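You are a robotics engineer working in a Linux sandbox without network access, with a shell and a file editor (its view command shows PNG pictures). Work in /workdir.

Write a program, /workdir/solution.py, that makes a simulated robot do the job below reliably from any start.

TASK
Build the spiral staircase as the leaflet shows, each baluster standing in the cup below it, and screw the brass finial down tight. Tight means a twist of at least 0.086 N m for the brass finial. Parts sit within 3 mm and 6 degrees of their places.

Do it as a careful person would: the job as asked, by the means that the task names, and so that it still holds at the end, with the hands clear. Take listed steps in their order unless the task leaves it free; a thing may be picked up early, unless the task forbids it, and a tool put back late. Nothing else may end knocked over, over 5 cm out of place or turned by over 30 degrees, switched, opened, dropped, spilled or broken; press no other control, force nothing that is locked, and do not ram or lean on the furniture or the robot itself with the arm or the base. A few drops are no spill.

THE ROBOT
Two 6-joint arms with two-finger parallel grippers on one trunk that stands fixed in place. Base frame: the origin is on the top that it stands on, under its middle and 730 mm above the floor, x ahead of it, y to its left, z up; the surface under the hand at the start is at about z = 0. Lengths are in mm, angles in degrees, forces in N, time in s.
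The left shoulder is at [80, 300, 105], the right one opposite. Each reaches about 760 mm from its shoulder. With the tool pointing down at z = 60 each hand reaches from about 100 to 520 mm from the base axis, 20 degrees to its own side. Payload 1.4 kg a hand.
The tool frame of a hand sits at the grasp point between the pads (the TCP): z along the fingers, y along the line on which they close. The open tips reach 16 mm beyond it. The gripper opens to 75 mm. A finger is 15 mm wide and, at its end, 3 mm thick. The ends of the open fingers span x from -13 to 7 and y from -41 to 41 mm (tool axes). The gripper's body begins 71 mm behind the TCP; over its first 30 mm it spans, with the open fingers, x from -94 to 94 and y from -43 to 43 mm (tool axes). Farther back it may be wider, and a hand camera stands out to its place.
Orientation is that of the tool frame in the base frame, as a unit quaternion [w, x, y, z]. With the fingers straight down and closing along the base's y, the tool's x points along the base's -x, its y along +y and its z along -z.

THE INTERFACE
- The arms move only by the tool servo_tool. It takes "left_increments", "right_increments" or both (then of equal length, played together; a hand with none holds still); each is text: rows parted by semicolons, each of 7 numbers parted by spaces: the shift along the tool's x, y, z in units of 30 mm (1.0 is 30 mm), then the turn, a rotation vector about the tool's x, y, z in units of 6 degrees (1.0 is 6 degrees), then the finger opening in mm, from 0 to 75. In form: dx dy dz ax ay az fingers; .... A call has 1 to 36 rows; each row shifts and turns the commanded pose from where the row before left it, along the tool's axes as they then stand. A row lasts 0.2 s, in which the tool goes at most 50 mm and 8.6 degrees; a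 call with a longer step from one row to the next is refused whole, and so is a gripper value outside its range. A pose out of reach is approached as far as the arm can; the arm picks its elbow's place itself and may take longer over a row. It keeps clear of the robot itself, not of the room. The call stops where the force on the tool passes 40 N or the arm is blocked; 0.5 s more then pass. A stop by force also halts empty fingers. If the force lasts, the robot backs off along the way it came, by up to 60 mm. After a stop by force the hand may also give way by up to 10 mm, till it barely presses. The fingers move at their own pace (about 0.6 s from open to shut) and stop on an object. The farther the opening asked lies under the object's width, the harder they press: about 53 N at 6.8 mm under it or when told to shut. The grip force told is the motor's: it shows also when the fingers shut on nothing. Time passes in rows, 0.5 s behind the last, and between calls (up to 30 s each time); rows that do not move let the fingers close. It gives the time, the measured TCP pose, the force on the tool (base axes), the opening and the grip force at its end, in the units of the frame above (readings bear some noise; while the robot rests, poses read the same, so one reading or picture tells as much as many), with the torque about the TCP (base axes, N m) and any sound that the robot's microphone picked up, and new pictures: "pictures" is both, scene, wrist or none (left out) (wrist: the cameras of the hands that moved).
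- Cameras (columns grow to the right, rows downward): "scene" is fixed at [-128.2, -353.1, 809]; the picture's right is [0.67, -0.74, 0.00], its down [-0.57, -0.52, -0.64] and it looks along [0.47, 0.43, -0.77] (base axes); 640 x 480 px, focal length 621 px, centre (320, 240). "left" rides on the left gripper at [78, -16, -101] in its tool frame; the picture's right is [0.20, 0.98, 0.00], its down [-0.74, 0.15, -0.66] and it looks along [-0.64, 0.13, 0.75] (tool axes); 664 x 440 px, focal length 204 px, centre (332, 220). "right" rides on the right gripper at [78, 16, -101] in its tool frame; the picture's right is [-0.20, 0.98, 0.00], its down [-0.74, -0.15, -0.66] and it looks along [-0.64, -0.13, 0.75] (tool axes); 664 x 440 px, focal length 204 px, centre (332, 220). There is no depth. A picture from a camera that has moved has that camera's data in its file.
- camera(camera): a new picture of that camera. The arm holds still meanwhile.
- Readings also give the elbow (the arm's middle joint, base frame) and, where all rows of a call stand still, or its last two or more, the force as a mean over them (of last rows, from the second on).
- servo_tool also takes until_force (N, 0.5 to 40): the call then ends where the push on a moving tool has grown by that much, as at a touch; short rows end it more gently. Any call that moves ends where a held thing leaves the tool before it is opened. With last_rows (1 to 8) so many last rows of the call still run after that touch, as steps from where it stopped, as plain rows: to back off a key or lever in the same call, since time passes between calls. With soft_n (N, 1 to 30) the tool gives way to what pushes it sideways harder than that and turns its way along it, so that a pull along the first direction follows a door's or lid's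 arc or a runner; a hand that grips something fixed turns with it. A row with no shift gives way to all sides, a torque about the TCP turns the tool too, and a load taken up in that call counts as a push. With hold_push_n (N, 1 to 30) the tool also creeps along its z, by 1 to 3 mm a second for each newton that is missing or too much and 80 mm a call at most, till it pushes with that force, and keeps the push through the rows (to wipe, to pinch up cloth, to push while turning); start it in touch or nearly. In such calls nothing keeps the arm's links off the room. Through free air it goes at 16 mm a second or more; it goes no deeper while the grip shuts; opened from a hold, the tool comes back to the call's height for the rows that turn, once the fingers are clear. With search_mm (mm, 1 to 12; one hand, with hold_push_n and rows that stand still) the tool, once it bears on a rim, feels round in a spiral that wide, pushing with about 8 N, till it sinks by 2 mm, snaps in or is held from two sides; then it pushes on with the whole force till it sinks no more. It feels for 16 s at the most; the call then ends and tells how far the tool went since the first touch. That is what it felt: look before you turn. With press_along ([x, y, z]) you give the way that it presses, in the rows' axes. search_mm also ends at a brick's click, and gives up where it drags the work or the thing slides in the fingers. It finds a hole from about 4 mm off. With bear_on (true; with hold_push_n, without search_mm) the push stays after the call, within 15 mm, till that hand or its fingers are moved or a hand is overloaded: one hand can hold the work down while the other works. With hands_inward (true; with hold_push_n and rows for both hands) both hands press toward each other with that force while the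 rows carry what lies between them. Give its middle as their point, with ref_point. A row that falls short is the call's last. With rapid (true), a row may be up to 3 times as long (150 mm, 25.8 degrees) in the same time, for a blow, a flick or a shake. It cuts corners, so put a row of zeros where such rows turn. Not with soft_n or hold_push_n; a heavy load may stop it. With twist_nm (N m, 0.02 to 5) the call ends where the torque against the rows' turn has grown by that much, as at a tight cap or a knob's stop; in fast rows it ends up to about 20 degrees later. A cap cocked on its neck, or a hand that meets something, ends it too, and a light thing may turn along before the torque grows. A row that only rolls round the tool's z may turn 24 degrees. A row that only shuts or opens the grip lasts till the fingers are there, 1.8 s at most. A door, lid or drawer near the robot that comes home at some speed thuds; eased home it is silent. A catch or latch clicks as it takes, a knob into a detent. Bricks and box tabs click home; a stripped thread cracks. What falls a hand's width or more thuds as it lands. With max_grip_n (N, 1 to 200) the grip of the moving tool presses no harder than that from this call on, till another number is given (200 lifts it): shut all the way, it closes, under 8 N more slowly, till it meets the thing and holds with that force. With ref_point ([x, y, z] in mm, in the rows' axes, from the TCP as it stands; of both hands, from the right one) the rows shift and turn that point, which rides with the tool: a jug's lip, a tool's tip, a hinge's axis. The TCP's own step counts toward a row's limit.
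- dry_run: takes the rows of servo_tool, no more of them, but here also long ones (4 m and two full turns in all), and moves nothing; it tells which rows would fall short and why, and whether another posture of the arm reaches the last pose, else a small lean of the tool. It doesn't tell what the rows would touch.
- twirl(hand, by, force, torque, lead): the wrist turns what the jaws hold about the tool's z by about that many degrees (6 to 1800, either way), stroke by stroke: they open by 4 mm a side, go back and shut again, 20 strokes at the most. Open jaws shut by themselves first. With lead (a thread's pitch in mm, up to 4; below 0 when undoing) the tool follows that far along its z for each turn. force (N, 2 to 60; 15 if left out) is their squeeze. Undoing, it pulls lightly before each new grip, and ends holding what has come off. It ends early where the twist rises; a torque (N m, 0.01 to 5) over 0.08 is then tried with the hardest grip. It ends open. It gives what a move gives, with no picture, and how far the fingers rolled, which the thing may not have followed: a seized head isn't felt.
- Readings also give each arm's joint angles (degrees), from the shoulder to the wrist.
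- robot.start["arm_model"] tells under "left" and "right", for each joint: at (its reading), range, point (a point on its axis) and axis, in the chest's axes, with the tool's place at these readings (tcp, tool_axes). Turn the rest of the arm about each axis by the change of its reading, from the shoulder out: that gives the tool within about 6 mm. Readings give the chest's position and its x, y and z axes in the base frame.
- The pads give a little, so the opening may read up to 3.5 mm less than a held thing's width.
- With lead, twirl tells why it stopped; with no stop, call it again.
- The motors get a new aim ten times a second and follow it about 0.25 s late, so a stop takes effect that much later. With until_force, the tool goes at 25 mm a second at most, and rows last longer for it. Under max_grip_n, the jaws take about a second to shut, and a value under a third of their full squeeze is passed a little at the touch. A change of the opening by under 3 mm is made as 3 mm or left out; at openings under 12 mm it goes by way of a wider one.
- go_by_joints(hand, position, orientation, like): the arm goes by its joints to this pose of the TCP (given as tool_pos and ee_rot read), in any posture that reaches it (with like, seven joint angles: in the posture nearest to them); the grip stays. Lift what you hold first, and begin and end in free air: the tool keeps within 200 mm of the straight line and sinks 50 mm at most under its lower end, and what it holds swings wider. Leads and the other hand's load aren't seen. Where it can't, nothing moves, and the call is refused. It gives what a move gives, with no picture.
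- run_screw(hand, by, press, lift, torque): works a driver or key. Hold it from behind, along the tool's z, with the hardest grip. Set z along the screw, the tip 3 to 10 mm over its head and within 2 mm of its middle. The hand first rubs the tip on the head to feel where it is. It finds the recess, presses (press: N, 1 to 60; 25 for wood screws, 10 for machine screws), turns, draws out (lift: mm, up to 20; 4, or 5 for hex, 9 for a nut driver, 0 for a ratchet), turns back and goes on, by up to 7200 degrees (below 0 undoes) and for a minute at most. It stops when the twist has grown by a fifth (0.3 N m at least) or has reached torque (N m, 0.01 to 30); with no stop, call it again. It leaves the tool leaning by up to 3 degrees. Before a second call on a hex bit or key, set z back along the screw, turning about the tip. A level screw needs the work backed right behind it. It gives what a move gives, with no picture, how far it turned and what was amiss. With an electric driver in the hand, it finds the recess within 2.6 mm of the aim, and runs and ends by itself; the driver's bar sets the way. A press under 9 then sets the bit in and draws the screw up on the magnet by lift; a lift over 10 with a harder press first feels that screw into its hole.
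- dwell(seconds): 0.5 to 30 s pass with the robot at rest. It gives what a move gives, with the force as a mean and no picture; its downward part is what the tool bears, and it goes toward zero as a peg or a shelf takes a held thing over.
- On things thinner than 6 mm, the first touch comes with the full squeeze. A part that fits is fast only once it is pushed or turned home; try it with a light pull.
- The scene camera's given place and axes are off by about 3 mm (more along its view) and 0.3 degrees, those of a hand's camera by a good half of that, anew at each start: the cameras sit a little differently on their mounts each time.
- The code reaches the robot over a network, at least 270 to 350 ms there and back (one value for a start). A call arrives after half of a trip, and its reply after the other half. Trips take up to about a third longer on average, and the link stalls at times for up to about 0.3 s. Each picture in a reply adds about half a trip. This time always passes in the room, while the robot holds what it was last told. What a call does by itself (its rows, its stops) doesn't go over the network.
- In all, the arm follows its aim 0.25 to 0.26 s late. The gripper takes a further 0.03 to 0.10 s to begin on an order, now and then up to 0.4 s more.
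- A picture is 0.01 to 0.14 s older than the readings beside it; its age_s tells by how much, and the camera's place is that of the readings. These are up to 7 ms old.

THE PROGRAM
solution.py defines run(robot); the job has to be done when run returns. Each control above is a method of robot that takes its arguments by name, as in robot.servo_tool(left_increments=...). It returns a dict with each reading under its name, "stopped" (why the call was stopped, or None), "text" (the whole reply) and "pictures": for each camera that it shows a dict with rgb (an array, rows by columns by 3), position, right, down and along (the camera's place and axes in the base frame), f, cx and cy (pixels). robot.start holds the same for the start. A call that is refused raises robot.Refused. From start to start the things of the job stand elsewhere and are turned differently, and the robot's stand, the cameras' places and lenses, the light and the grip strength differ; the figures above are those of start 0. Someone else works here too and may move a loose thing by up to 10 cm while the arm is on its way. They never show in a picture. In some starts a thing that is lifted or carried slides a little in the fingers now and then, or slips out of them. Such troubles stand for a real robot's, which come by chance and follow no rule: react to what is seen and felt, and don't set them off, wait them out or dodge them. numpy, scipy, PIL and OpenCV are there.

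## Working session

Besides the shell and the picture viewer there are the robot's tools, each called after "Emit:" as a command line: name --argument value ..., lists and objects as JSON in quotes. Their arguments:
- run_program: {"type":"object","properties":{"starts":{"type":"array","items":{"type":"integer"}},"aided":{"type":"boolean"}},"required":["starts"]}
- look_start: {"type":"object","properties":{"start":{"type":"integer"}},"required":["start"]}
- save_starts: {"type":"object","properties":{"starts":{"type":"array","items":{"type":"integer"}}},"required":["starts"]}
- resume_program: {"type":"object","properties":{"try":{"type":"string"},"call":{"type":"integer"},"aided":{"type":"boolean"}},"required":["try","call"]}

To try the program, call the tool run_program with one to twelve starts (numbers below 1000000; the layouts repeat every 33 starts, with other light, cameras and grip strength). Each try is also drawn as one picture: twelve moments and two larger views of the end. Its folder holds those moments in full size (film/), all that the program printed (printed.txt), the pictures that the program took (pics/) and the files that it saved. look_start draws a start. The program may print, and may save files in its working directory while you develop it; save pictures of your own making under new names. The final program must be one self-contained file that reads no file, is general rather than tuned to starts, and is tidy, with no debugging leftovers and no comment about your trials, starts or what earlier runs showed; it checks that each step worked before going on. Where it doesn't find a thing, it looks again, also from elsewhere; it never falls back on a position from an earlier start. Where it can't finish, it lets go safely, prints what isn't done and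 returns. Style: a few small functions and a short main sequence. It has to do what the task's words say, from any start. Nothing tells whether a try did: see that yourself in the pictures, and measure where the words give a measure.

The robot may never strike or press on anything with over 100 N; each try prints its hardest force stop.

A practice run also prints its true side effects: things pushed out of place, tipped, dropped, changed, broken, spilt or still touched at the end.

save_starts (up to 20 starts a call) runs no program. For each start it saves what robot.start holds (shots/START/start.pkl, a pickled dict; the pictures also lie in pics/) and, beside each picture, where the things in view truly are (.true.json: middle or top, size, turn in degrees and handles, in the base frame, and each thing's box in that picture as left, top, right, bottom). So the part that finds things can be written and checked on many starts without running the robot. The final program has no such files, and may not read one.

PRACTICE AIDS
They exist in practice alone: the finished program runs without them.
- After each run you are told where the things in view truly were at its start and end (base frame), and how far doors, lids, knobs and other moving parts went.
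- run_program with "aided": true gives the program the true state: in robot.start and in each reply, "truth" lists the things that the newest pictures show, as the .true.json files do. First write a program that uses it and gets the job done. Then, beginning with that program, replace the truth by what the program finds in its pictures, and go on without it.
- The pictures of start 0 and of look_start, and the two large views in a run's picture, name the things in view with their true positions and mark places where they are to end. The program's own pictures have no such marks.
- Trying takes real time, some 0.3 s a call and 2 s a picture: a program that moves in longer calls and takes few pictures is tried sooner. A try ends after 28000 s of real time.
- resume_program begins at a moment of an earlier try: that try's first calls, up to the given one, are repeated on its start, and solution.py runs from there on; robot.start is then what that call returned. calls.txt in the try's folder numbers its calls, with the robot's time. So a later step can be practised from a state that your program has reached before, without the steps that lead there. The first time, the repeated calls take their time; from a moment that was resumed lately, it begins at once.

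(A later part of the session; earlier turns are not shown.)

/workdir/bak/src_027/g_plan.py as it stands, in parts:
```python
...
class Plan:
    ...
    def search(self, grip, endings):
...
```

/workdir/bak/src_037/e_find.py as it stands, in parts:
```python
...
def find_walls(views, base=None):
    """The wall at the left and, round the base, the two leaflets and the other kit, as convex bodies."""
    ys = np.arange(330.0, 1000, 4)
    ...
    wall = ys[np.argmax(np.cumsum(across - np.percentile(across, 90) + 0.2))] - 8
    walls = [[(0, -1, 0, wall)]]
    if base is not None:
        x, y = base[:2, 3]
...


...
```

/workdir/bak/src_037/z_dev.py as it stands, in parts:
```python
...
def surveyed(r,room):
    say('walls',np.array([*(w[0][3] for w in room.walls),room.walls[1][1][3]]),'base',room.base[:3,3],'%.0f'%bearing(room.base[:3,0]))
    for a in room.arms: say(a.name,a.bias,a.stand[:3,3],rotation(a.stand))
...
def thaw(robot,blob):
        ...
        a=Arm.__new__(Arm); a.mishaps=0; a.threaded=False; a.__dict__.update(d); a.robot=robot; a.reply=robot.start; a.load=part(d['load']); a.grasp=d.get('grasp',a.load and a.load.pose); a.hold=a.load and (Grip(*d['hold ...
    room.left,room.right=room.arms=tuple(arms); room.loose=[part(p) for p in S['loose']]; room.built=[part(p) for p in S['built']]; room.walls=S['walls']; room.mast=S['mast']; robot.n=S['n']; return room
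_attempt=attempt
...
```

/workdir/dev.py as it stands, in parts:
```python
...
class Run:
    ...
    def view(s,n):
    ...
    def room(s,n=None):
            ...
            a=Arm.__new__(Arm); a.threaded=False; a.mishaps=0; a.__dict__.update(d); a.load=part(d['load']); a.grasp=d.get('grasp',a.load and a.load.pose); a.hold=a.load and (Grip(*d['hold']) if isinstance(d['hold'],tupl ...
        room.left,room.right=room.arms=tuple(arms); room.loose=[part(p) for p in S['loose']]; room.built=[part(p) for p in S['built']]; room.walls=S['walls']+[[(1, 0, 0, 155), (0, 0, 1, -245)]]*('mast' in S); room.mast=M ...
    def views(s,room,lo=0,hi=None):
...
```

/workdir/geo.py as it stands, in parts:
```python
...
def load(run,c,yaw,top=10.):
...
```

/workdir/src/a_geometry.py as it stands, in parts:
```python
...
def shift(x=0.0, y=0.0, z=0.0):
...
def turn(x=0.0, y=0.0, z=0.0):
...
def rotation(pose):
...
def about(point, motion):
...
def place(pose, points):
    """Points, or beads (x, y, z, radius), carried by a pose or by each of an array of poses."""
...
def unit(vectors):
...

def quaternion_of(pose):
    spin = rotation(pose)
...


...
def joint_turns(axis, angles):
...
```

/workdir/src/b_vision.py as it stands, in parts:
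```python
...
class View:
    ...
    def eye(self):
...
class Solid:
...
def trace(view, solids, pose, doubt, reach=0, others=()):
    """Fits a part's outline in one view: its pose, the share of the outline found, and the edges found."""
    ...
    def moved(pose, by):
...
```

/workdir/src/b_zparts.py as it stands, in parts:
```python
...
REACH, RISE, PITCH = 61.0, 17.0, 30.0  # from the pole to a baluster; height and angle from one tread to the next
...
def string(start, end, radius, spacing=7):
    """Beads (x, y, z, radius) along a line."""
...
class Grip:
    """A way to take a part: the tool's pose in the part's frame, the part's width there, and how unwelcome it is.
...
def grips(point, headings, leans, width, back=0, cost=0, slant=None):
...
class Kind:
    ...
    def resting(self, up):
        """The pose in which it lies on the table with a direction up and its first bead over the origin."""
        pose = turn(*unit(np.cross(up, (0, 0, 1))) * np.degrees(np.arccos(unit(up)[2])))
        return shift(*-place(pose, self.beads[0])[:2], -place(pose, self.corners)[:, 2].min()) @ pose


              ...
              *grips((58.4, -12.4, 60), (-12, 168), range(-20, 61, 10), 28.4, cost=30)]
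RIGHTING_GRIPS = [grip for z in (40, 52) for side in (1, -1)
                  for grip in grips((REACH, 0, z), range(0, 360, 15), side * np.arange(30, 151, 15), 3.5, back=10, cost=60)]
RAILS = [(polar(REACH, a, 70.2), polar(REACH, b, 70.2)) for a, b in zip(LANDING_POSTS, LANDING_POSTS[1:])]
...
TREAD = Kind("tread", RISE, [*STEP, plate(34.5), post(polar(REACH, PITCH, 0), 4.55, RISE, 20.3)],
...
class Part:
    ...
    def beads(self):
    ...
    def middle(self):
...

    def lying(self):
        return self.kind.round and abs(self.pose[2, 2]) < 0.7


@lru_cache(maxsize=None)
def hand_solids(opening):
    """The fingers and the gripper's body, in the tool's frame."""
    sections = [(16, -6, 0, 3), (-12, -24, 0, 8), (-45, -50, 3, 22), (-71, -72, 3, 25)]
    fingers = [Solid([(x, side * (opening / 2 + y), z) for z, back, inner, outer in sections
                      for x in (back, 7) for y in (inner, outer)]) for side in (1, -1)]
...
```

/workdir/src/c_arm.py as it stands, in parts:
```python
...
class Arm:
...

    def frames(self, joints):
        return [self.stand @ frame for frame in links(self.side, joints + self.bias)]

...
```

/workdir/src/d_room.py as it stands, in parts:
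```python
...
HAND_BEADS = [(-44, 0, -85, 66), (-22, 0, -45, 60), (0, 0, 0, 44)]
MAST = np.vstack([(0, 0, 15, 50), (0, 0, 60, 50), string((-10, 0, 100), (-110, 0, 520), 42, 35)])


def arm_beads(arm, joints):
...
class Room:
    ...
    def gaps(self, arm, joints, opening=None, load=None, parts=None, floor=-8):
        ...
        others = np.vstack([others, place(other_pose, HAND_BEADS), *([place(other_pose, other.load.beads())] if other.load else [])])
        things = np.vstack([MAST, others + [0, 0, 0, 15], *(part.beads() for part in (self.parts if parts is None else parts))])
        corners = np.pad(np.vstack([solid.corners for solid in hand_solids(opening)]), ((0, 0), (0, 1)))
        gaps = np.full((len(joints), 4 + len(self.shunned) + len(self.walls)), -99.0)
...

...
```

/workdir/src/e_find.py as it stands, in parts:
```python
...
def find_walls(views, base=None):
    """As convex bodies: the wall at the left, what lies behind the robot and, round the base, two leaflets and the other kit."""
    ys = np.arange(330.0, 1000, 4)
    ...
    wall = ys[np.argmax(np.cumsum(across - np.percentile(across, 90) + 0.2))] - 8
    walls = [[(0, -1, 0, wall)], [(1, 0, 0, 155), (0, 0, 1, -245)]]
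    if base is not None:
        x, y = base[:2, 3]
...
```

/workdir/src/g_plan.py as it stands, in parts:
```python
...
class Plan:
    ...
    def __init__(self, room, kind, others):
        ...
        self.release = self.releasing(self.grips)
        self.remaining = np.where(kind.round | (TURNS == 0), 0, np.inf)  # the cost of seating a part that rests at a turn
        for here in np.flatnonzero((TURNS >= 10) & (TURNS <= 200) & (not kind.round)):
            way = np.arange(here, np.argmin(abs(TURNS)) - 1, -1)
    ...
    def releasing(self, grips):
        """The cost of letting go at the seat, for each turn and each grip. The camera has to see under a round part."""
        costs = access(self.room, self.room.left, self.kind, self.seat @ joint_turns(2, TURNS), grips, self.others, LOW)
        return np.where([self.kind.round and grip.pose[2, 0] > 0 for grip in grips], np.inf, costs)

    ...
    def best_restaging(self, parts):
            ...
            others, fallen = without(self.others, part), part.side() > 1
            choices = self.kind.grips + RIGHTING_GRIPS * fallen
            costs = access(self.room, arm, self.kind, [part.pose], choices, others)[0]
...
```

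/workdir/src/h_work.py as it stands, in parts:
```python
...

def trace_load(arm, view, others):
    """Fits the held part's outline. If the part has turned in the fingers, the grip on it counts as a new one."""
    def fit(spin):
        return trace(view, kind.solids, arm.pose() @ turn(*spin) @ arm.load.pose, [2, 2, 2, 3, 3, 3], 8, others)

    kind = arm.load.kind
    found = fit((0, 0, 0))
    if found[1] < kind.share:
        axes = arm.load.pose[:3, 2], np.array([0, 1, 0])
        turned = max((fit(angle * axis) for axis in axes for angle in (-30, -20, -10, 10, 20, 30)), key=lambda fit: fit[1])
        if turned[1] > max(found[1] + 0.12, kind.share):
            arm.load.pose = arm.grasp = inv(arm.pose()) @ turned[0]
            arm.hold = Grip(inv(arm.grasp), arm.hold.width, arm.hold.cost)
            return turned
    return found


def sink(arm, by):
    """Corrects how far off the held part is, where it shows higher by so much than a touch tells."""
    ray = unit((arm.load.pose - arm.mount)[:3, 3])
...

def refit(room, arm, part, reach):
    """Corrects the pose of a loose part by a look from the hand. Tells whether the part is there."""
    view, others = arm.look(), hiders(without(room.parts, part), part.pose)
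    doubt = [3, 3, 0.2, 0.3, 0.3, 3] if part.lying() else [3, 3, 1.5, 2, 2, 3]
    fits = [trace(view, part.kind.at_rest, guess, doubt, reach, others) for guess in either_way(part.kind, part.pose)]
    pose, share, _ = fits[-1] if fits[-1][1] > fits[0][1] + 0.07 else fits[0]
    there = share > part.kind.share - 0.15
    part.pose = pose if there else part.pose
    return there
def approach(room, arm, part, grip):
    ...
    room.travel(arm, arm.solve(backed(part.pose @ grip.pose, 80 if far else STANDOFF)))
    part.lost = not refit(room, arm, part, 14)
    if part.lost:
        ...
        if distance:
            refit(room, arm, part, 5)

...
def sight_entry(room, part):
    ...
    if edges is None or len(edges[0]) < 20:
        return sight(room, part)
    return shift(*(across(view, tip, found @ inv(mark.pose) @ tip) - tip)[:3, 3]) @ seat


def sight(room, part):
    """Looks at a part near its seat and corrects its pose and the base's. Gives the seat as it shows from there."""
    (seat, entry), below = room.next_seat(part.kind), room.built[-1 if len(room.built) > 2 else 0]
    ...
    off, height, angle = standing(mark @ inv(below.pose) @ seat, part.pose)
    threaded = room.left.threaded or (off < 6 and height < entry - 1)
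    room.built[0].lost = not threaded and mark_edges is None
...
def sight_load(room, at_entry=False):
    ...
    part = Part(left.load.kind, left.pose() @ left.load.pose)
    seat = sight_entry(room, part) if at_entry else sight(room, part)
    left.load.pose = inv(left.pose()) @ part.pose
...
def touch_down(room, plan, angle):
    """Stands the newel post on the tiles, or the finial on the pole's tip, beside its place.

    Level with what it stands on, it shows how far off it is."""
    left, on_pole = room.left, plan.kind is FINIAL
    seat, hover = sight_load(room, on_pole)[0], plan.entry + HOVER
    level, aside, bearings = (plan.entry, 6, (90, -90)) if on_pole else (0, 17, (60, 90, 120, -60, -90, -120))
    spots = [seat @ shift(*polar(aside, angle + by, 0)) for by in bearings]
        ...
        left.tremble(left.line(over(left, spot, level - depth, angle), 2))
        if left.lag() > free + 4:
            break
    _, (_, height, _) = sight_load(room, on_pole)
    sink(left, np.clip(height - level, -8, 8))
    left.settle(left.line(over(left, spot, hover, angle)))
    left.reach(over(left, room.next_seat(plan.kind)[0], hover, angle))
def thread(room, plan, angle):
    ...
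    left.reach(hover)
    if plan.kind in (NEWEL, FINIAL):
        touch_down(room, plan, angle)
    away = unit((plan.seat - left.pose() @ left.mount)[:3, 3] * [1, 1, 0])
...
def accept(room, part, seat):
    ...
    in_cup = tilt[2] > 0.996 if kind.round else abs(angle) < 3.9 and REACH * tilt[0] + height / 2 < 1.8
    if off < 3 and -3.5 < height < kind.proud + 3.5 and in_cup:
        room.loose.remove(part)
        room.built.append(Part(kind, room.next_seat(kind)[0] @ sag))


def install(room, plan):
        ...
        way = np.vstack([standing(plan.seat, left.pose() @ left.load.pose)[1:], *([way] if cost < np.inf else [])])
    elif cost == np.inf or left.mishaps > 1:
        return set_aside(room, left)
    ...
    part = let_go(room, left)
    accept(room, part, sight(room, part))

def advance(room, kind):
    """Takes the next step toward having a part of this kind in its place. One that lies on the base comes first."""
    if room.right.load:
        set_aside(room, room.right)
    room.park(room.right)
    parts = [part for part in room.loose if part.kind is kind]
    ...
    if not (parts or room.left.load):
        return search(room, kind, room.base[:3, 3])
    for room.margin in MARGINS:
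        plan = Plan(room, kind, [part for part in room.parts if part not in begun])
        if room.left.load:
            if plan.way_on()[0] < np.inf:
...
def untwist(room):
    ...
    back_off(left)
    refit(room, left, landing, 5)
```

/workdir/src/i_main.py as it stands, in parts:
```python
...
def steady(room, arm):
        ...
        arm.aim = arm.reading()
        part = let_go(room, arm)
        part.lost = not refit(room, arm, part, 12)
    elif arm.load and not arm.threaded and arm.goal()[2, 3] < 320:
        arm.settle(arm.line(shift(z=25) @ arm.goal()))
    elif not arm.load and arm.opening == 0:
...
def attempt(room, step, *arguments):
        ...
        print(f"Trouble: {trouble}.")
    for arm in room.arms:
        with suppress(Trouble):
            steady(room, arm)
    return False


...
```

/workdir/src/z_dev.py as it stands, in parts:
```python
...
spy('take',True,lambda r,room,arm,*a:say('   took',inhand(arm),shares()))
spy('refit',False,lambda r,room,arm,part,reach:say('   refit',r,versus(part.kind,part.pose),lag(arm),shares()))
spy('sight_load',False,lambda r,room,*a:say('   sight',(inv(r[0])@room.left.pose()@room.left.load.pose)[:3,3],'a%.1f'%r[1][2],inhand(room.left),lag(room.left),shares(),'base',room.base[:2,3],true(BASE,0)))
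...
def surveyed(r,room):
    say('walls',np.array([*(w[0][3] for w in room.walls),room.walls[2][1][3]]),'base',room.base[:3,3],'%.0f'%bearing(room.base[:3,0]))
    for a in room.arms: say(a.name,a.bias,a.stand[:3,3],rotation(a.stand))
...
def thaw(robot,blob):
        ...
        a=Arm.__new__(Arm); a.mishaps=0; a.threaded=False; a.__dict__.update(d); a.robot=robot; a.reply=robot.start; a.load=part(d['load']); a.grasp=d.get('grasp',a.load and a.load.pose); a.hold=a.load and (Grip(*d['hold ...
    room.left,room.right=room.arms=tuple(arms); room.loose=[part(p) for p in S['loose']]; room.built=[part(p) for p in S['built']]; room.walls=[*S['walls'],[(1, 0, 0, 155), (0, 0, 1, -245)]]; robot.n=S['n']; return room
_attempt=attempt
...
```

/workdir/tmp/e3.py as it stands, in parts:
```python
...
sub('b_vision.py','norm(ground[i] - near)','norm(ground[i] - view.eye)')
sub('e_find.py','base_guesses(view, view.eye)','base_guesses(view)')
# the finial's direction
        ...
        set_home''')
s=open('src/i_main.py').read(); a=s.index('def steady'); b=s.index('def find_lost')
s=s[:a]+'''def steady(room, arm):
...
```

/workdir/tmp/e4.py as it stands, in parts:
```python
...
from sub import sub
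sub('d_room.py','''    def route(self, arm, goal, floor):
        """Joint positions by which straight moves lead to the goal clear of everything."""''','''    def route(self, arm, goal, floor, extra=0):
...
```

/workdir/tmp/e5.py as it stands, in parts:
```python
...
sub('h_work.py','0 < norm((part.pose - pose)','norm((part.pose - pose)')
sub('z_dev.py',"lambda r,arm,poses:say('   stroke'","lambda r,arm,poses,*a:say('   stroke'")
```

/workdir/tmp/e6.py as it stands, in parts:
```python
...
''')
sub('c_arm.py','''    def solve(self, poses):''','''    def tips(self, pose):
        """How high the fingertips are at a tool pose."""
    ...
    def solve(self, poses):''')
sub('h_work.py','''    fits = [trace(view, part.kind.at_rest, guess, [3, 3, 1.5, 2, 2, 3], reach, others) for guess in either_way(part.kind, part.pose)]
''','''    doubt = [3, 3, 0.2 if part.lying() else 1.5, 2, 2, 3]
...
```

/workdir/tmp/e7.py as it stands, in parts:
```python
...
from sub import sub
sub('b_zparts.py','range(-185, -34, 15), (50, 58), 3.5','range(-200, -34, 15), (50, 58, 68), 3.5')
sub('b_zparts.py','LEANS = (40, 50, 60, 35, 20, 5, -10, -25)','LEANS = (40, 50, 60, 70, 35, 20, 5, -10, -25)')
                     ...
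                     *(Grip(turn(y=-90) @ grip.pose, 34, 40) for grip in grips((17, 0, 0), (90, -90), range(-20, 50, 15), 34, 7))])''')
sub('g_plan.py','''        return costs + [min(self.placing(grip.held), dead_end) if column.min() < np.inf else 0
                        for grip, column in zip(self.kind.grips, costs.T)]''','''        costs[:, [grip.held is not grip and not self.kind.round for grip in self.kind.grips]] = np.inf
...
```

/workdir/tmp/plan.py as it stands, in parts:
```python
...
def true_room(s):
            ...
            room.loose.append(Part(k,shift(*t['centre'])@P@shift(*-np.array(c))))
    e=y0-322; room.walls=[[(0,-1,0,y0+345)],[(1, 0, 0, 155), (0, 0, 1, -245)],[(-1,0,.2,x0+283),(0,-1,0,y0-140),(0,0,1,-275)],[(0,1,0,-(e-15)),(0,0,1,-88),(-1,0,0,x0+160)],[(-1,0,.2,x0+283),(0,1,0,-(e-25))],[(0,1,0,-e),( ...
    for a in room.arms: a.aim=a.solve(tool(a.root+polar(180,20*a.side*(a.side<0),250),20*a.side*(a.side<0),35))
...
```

```bash
cd /workdir; export OMP_NUM_THREADS=1; cat > tmp/e1.py <<'EOF'
exec(open('/workdir/tmp/sub.py').read())
# fixtures in the arm's own frame
sub('e_find.py','    walls = [[(0, -1, 0, wall)], [(1, 0, 0, 155), (0, 0, 1, -245)]]\n','    walls = [[(0, -1, 0, wall)]]\n')
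sub('e_find.py','"""As convex bodies: the wall at the left, what lies behind the robot and, round the base, two leaflets and the other kit."""','"""The wall at the left and, round the base, the two leaflets and the other kit, as convex bodies."""')
sub('z_dev.py',"room.walls=[*S['walls'],[(1, 0, 0, 155), (0, 0, 1, -245)]];","room.walls=S['walls'];")
sub('z_dev.py',"room.walls[2][1][3]","room.walls[1][1][3]")
sub('d_room.py','''MAST = np.vstack([(0, 0, 15, 50), (0, 0, 60, 50), string((-10, 0, 100), (-110, 0, 520), 42, 35)])
''','''MAST = np.vstack([(0, 0, 15, 50), (0, 0, 60, 50), string((-10, 0, 100), (-110, 0, 520), 42, 35)])
BEHIND = string((-215, -500, 185), (-215, 700, 185), 70, 50)  # where an elbow would meet what stands behind the robot
''')
sub('d_room.py','''        things = np.vstack([MAST, others + [0, 0, 0, 15], *(part.beads() for part in (self.parts if parts is None else parts))])
''','''        things = np.vstack([place(arm.stand, MAST), place(arm.stand, BEHIND), others + [0, 0, 0, 15],
                            *(part.beads() for part in (self.parts if parts is None else parts))])
''')
# A refit
sub('h_work.py','''    pose, share, _ = fits[-1] if fits[-1][1] > fits[0][1] + 0.07 else fits[0]
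    there = share > part.kind.share - 0.15
''','''    pose, share, _ = fits[-1] if fits[-1][1] > fits[0][1] + (0.2 if close else 0.07) else fits[0]
    if close and (room.over_base(part) or (part.kind.round and not part.lying())):
        pose = across(view, part.pose, pose)
    there = share > part.kind.share - 0.15
''')
sub('h_work.py','''def refit(room, arm, part, reach):
    """Corrects the pose of a loose part by a look from the hand. Tells whether the part is there."""
''','''def refit(room, arm, part, close=False):
    """Corrects the pose of a loose part by a look from the hand, only a little if that is close. Tells whether it is there."""
''')
sub('h_work.py','trace(view, part.kind.at_rest, guess, doubt, reach, others)','trace(view, part.kind.at_rest, guess, doubt, 5 if close else 13, others)')
sub('h_work.py','refit(room, arm, part, 14)','refit(room, arm, part)')
sub('h_work.py','refit(room, arm, part, 5)','refit(room, arm, part, True)')
sub('h_work.py','refit(room, left, landing, 5)','refit(room, left, landing, True)')
sub('i_main.py','refit(room, arm, part, 12)','refit(room, arm, part)')
sub('z_dev.py','lambda r,room,arm,part,reach:','lambda r,room,arm,part,*a:')
# B put_down
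sub('h_work.py','''    part = let_go(room, arm)
    part.lost = not refit(room, arm, part, 10)
''','''    part = let_go(room, arm)
    part.topple()
    part.lost = not refit(room, arm, part)
''')
sub('b_zparts.py','''    def lying(self):
        return self.kind.round and abs(self.pose[2, 2]) < 0.7
''','''    def lying(self):
        return self.kind.round and abs(self.pose[2, 2]) < 0.7

    def topple(self):
        """Tips it over its lowest corner into the nearest rest."""
        rest, corners = self.kind.rests[self.side()], place(self.pose, self.kind.corners)
        self.pose = about(corners[corners[:, 2].argmin()], upright(self.pose[:3, :3] @ rest[2, :3])) @ self.pose
        self.pose[2, 3] = rest[2, 3]
''')
sub('b_zparts.py','''        pose = turn(*unit(np.cross(up, (0, 0, 1))) * np.degrees(np.arccos(unit(up)[2])))
''','''        pose = upright(up)
''')
sub('a_geometry.py','def quaternion_of(pose):','''def upright(direction):
    """The least turn that makes a direction point up."""
    return turn(*unit(np.cross(direction, (0, 0, 1))) * np.degrees(np.arccos(unit(direction)[2])))


def quaternion_of(pose):''')
# C, D trace_load
s=open('/workdir/src/h_work.py').read(); a=s.index('def trace_load('); b=s.index('def sink(')
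s=s[:a]+'''def trace_load(arm, view, others):
    """Fits the held part's outline, also where the part has slid or turned in the fingers."""
    def best(motions):
        fits = [trace(view, kind.solids, arm.pose() @ motion @ arm.load.pose, [2, 2, 2, 3, 3, 3], 8, others) for motion in motions]
        return max(fits, key=lambda fit: fit[1])

    kind, axis, found = arm.load.kind, arm.load.pose[:3, 2], None
    slides = [shift(*by * axis) for by in (-5, 5)]
    turns = [turn(*by * round_) for round_ in (axis, np.eye(3)[1]) for by in (-30, -20, -10, 10, 20, 30)]
    found = best([np.eye(4)])
    for motions, gain in ((slides, 0.06), (turns, 0.12)):
        if found[1] < kind.share and (moved := best(motions))[1] > max(found[1] + gain, kind.share):
            found = moved
            arm.load.pose = arm.grasp = inv(arm.pose()) @ (across(view, arm.pose() @ arm.load.pose, moved[0]) if kind.round else moved[0])
            arm.rehold()
    return found


'''+s[b:]
s=s.replace("kind, axis, found = arm.load.kind, arm.load.pose[:3, 2], None","kind, axis = arm.load.kind, arm.load.pose[:3, 2]")
open('/workdir/src/h_work.py','w').write(s)
sub('c_arm.py','''    def frames(self, joints):''','''    def rehold(self):
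        """Counts the grip as a new one if the part has turned in the fingers."""
        if self.load and norm(rotation(self.hold.pose @ self.load.pose)) > 5:
            self.hold = Grip(inv(self.load.pose), self.hold.width, self.hold.cost)

    def frames(self, joints):''')
sub('h_work.py','''    if room.right.load:
        set_aside(room, room.right)
''','''    for arm in room.arms:
        arm.rehold()
    if room.right.load:
        set_aside(room, room.right)
''')
# E occlusion, H retry
sub('g_plan.py','''        costs = access(self.room, self.room.left, self.kind, self.seat @ joint_turns(2, TURNS), grips, self.others, LOW)
        return np.where(''','''        left, seats = self.room.left, self.seat @ joint_turns(2, TURNS)
        costs = access(self.room, left, self.kind, seats, grips, self.others, LOW)
        if self.kind is NEWEL:
            eyes = (seats[:, None] @ np.array([grip.pose for grip in grips]) @ left.mount)[..., :3, 3]
            sight = np.pad(np.linspace(eyes, self.seat[:3, 3], 20, axis=2), [(0, 0)] * 3 + [(0, 1)])
            hiding = np.vstack([MAST, *(part.beads() for part in self.room.loose if part.kind is not NEWEL)])
            costs += 3 * np.maximum(18 - bead_gaps(sight, hiding), 0)
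        return np.where(''')
sub('g_plan.py','''        self.remaining = np.where(kind.round | (TURNS == 0), 0, np.inf)  # the cost of seating a part that rests at a turn
''','''        whim = 8 * room.left.mishaps * (1 + np.cos(TURNS / 20 + room.dice.uniform(0, 7)))  # after trouble, from another side
        self.remaining = whim if kind.round else np.where(TURNS, np.inf, 0)  # the cost of seating a part that rests at a turn
''')
sub('h_work.py','elif cost == np.inf or left.mishaps > 1:','elif cost == np.inf or left.mishaps > 1 + 2 * plan.kind.round:')
# righting grips as a fallback
sub('g_plan.py','choices = self.kind.grips + RIGHTING_GRIPS * fallen','choices = self.kind.grips + SPARE_GRIPS * (fallen or (self.room.margin < MARGINS[0] and not self.kind.round))')
sub('b_zparts.py','''RIGHTING_GRIPS = [grip for z in (40, 52) for side in (1, -1)
                  for grip in grips((REACH, 0, z), range(0, 360, 15), side * np.arange(30, 151, 15), 3.5, back=10, cost=60)]''',
'''SPARE_GRIPS = [grip for z in (40, 52) for side in (1, -1)  # for a tread or the landing that has fallen over or lies in a corner
               for grip in grips((REACH, 0, z), range(0, 360, 15), side * np.r_[38, 30:151:15], 3.5, back=10, cost=60)]''')
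# F accept
sub('h_work.py','''def sight(room, part):
    """Looks at a part near its seat and corrects its pose and the base's. Gives the seat as it shows from there."""''',
'''def sight(room, part, threaded):
    """Looks at a part near its seat and corrects its pose and the base's. Gives the seat as it shows from there."""''')
sub('h_work.py','threaded = room.left.threaded or (off < 6 and height < entry - 1)','threaded = threaded or (off < 6 and height < entry - 1)')
sub('h_work.py','''        return sight(room, part)
''','''        return sight(room, part, False)
''')
sub('h_work.py','if at_entry else sight(room, part)','if at_entry else sight(room, part, left.threaded)')
sub('h_work.py','accept(room, part, sight(room, part))','accept(room, part, sight(room, part, True))')
sub('h_work.py','if off < 3 and -3.5 < height','if off < (5.5 if kind.round else 3) and -3.5 < height')
sub('h_work.py','''        room.built.append(Part(kind, room.next_seat(kind)[0] @ sag))
''','''        room.built.append(Part(kind, room.next_seat(kind)[0] @ sag))
    return part not in room.loose
''')
sub('h_work.py','''        return search(room, kind, room.base[:3, 3])
''','''        return search(room, kind, room.base[:3, 3])
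    if begun and kind.round and accept(room, begun[0], room.next_seat(kind)[0]):
        return
''')
# touch-down for all round parts
sub('h_work.py','''    """Stands the newel post on the tiles, or the finial on the pole's tip, beside its place.
''','''    """Stands the newel post on the tiles, or the sleeve's or the finial's rim on the pole's tip, beside its place.
''')
sub('h_work.py','left, on_pole = room.left, plan.kind is FINIAL','left, on_pole = room.left, plan.kind is not NEWEL')
sub('h_work.py','(plan.entry, 6, (90, -90)) if on_pole','(plan.entry, 5.5, (90, -90)) if on_pole')
sub('h_work.py','''        if left.lag() > free + 4:
            break
    _, (_, height, _) = sight_load(room, on_pole)
    sink(left, np.clip(height - level, -8, 8))
''','''        if left.lag() > free + 4:
            _, (_, height, _) = sight_load(room, on_pole)
            sink(left, np.clip(height - level, -8, 8))
            break
''')
sub('h_work.py','''    if plan.kind in (NEWEL, FINIAL):
        touch_down''','''    if plan.kind.round:
        touch_down''')
EOF
python tmp/e1.py; sed -i "s/room.walls=S\['walls'\]+\[\[(1, 0, 0, 155), (0, 0, 1, -245)\]\]\*('mast' in S);/room.walls=S['walls'];/" dev.py; sed -i 's/\[(1, 0, 0, 155), (0, 0, 1, -245)\],//' tmp/plan.py; sed -i 's/RIGHTING_GRIPS/SPARE_GRIPS/g' tmp/*.py; grep -n "RIGHTING" src/*.py
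python - <<'EOF' | cut -c1-250
exec(open('tmp/s12.py').read())
for run,n,v in (('037_start5',570,583),('036_start9',262,266),('037_start16',381,393)):
    r=Run(run); room=r.room(v if run!='036_start9' else n); L=room.left; view=r.view((v,'left')); L.pose=lambda:r.V[v,'left']['hand']; e=[e for e in r.T if e['n'][0]==v][0]
    if run!='036_start9': L.load.pose=L.grasp=inv(L.pose())@e['prior']; L.hold=Grip(inv(L.grasp),13,0)
    h=L.hold; f=trace_load(L,view,hiders(room.parts,L.pose()@L.load.pose)); d=inv(e['prior'])@L.pose()@L.load.pose; print(run,'share %.2f'%f[1],L.hold is h,d[:3,3],rotation(d))
r=Run('037_start6'); room=r.room(644); parts=[p for p in room.loose if p.kind is TREAD]
for room.margin in MARGINS:
    t0=time.time(); m=Plan(room,TREAD,room.parts).best_restaging(parts); print(room.margin,m and (m[0].name,gname(m[2]),m[3][:3,3],m[3][2,:3]),round(time.time()-t0))
r=Run('037_start8'); room=r.room(138); p=Plan(room,NEWEL,room.parts); pk=p.best_pick([x for x in room.loose if x.kind is NEWEL]); print(gname(pk[1]),p.way_down(pk[1].held))
pt=Part(SLEEVE,shift(200,100,0)@turn(z=40)@SLEEVE.resting(np.array([-1,.1,.4]))); print(pt.middle()); pt.topple(); print(pt.middle(),pt.pose[2,:3])
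EOF
```

```text
037_start5 share 0.69 True [-1.19 -0.81 -3.23] [-1.37 -0.02 -0.34]
036_start9 share 0.86 False [  1.87 -15.85   0.64] [ 3.03  1.41 18.26]
037_start16 share 0.71 False [-12.04   4.06  -1.17] [ 2.47  0.96 -4.96]
3 None 3
1 None 3
-1 None 3
-3 ('right', 'b-75/45', array([213.29,  76.79,  10.83]), array([-0.19, -0.12,  0.97])) 3
0/20 (np.float64(1.5360064734752852), array([[ 22. , -20. ],
       [ 14.5, -20. ],
       [  7. , -20. ]]))
[217.27 111.78  16.58]
[220.25 115.26   6.54] [-1. -0.  0.]
```

```bash
cd /workdir && ls && wc -l src/*.py && cat mk.sh && ls bak | tail -5
```

```text
__pycache__
bak
dev.py
exp1.py
exp10.py
exp11.py
exp12.py
exp13.py
exp14.py
exp15.py
exp16.py
exp2.py
exp3.py
exp30.py
exp31.py
exp34.py
exp4.py
exp5.py
exp6.py
exp7.py
exp8.py
exp9.py
expbase.py
explib.py
geo.py
mk.sh
pics
runs
shots
solution.py
src
src_ctx4
start0
tmp
vis0.py
   154 src/a_geometry.py
   351 src/b_vision.py
   147 src/b_zparts.py
   162 src/c_arm.py
   166 src/d_room.py
   125 src/e_find.py
   148 src/f_survey.py
   177 src/g_plan.py
   455 src/h_work.py
    67 src/i_main.py
   110 src/z_dev.py
  2062 total
#!/bin/sh
# ./mk.sh final | ./mk.sh 'LIMIT=3;TROUBLES=2' [RUN CALL]
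cd /workdir
if [ "$1" = final ]; then cat src/[a-y]_*.py > solution.py; else cat src/[a-z]_*.py > solution.py; echo "$1" >> solution.py; fi
if [ -n "$2" ]; then python - "$2" "$3" >> solution.py <<'PY'
import pickle,glob,sys,base64
e=[e for e in pickle.load(open(glob.glob('/workdir/runs/%s*'%sys.argv[1])[0]+'/log.pkl','rb')) if e['tag']=='state' and e['n']==int(sys.argv[2])][0]
print('STATE=%r'%base64.b64encode(e['blob']))
PY
fi
python -m py_compile solution.py && wc -l solution.py
src_031
src_035
src_036
src_036b
src_037
```

```bash
cd /workdir && cp -r src bak/src_040 && ./mk.sh 'LIMIT=99;TROUBLES=12' && export OMP_NUM_THREADS=1 && timeout 500 python tmp/fake.py 0 2>&1 | tail -5 | cut -c1-200
```

```text
2063 solution.py
built None real 5 troubles 0 ['Not done: the left camera does not make out the base.']
  38     0 study  left .. 10
 102     0 Not done: the left camera does not make out the base.
```

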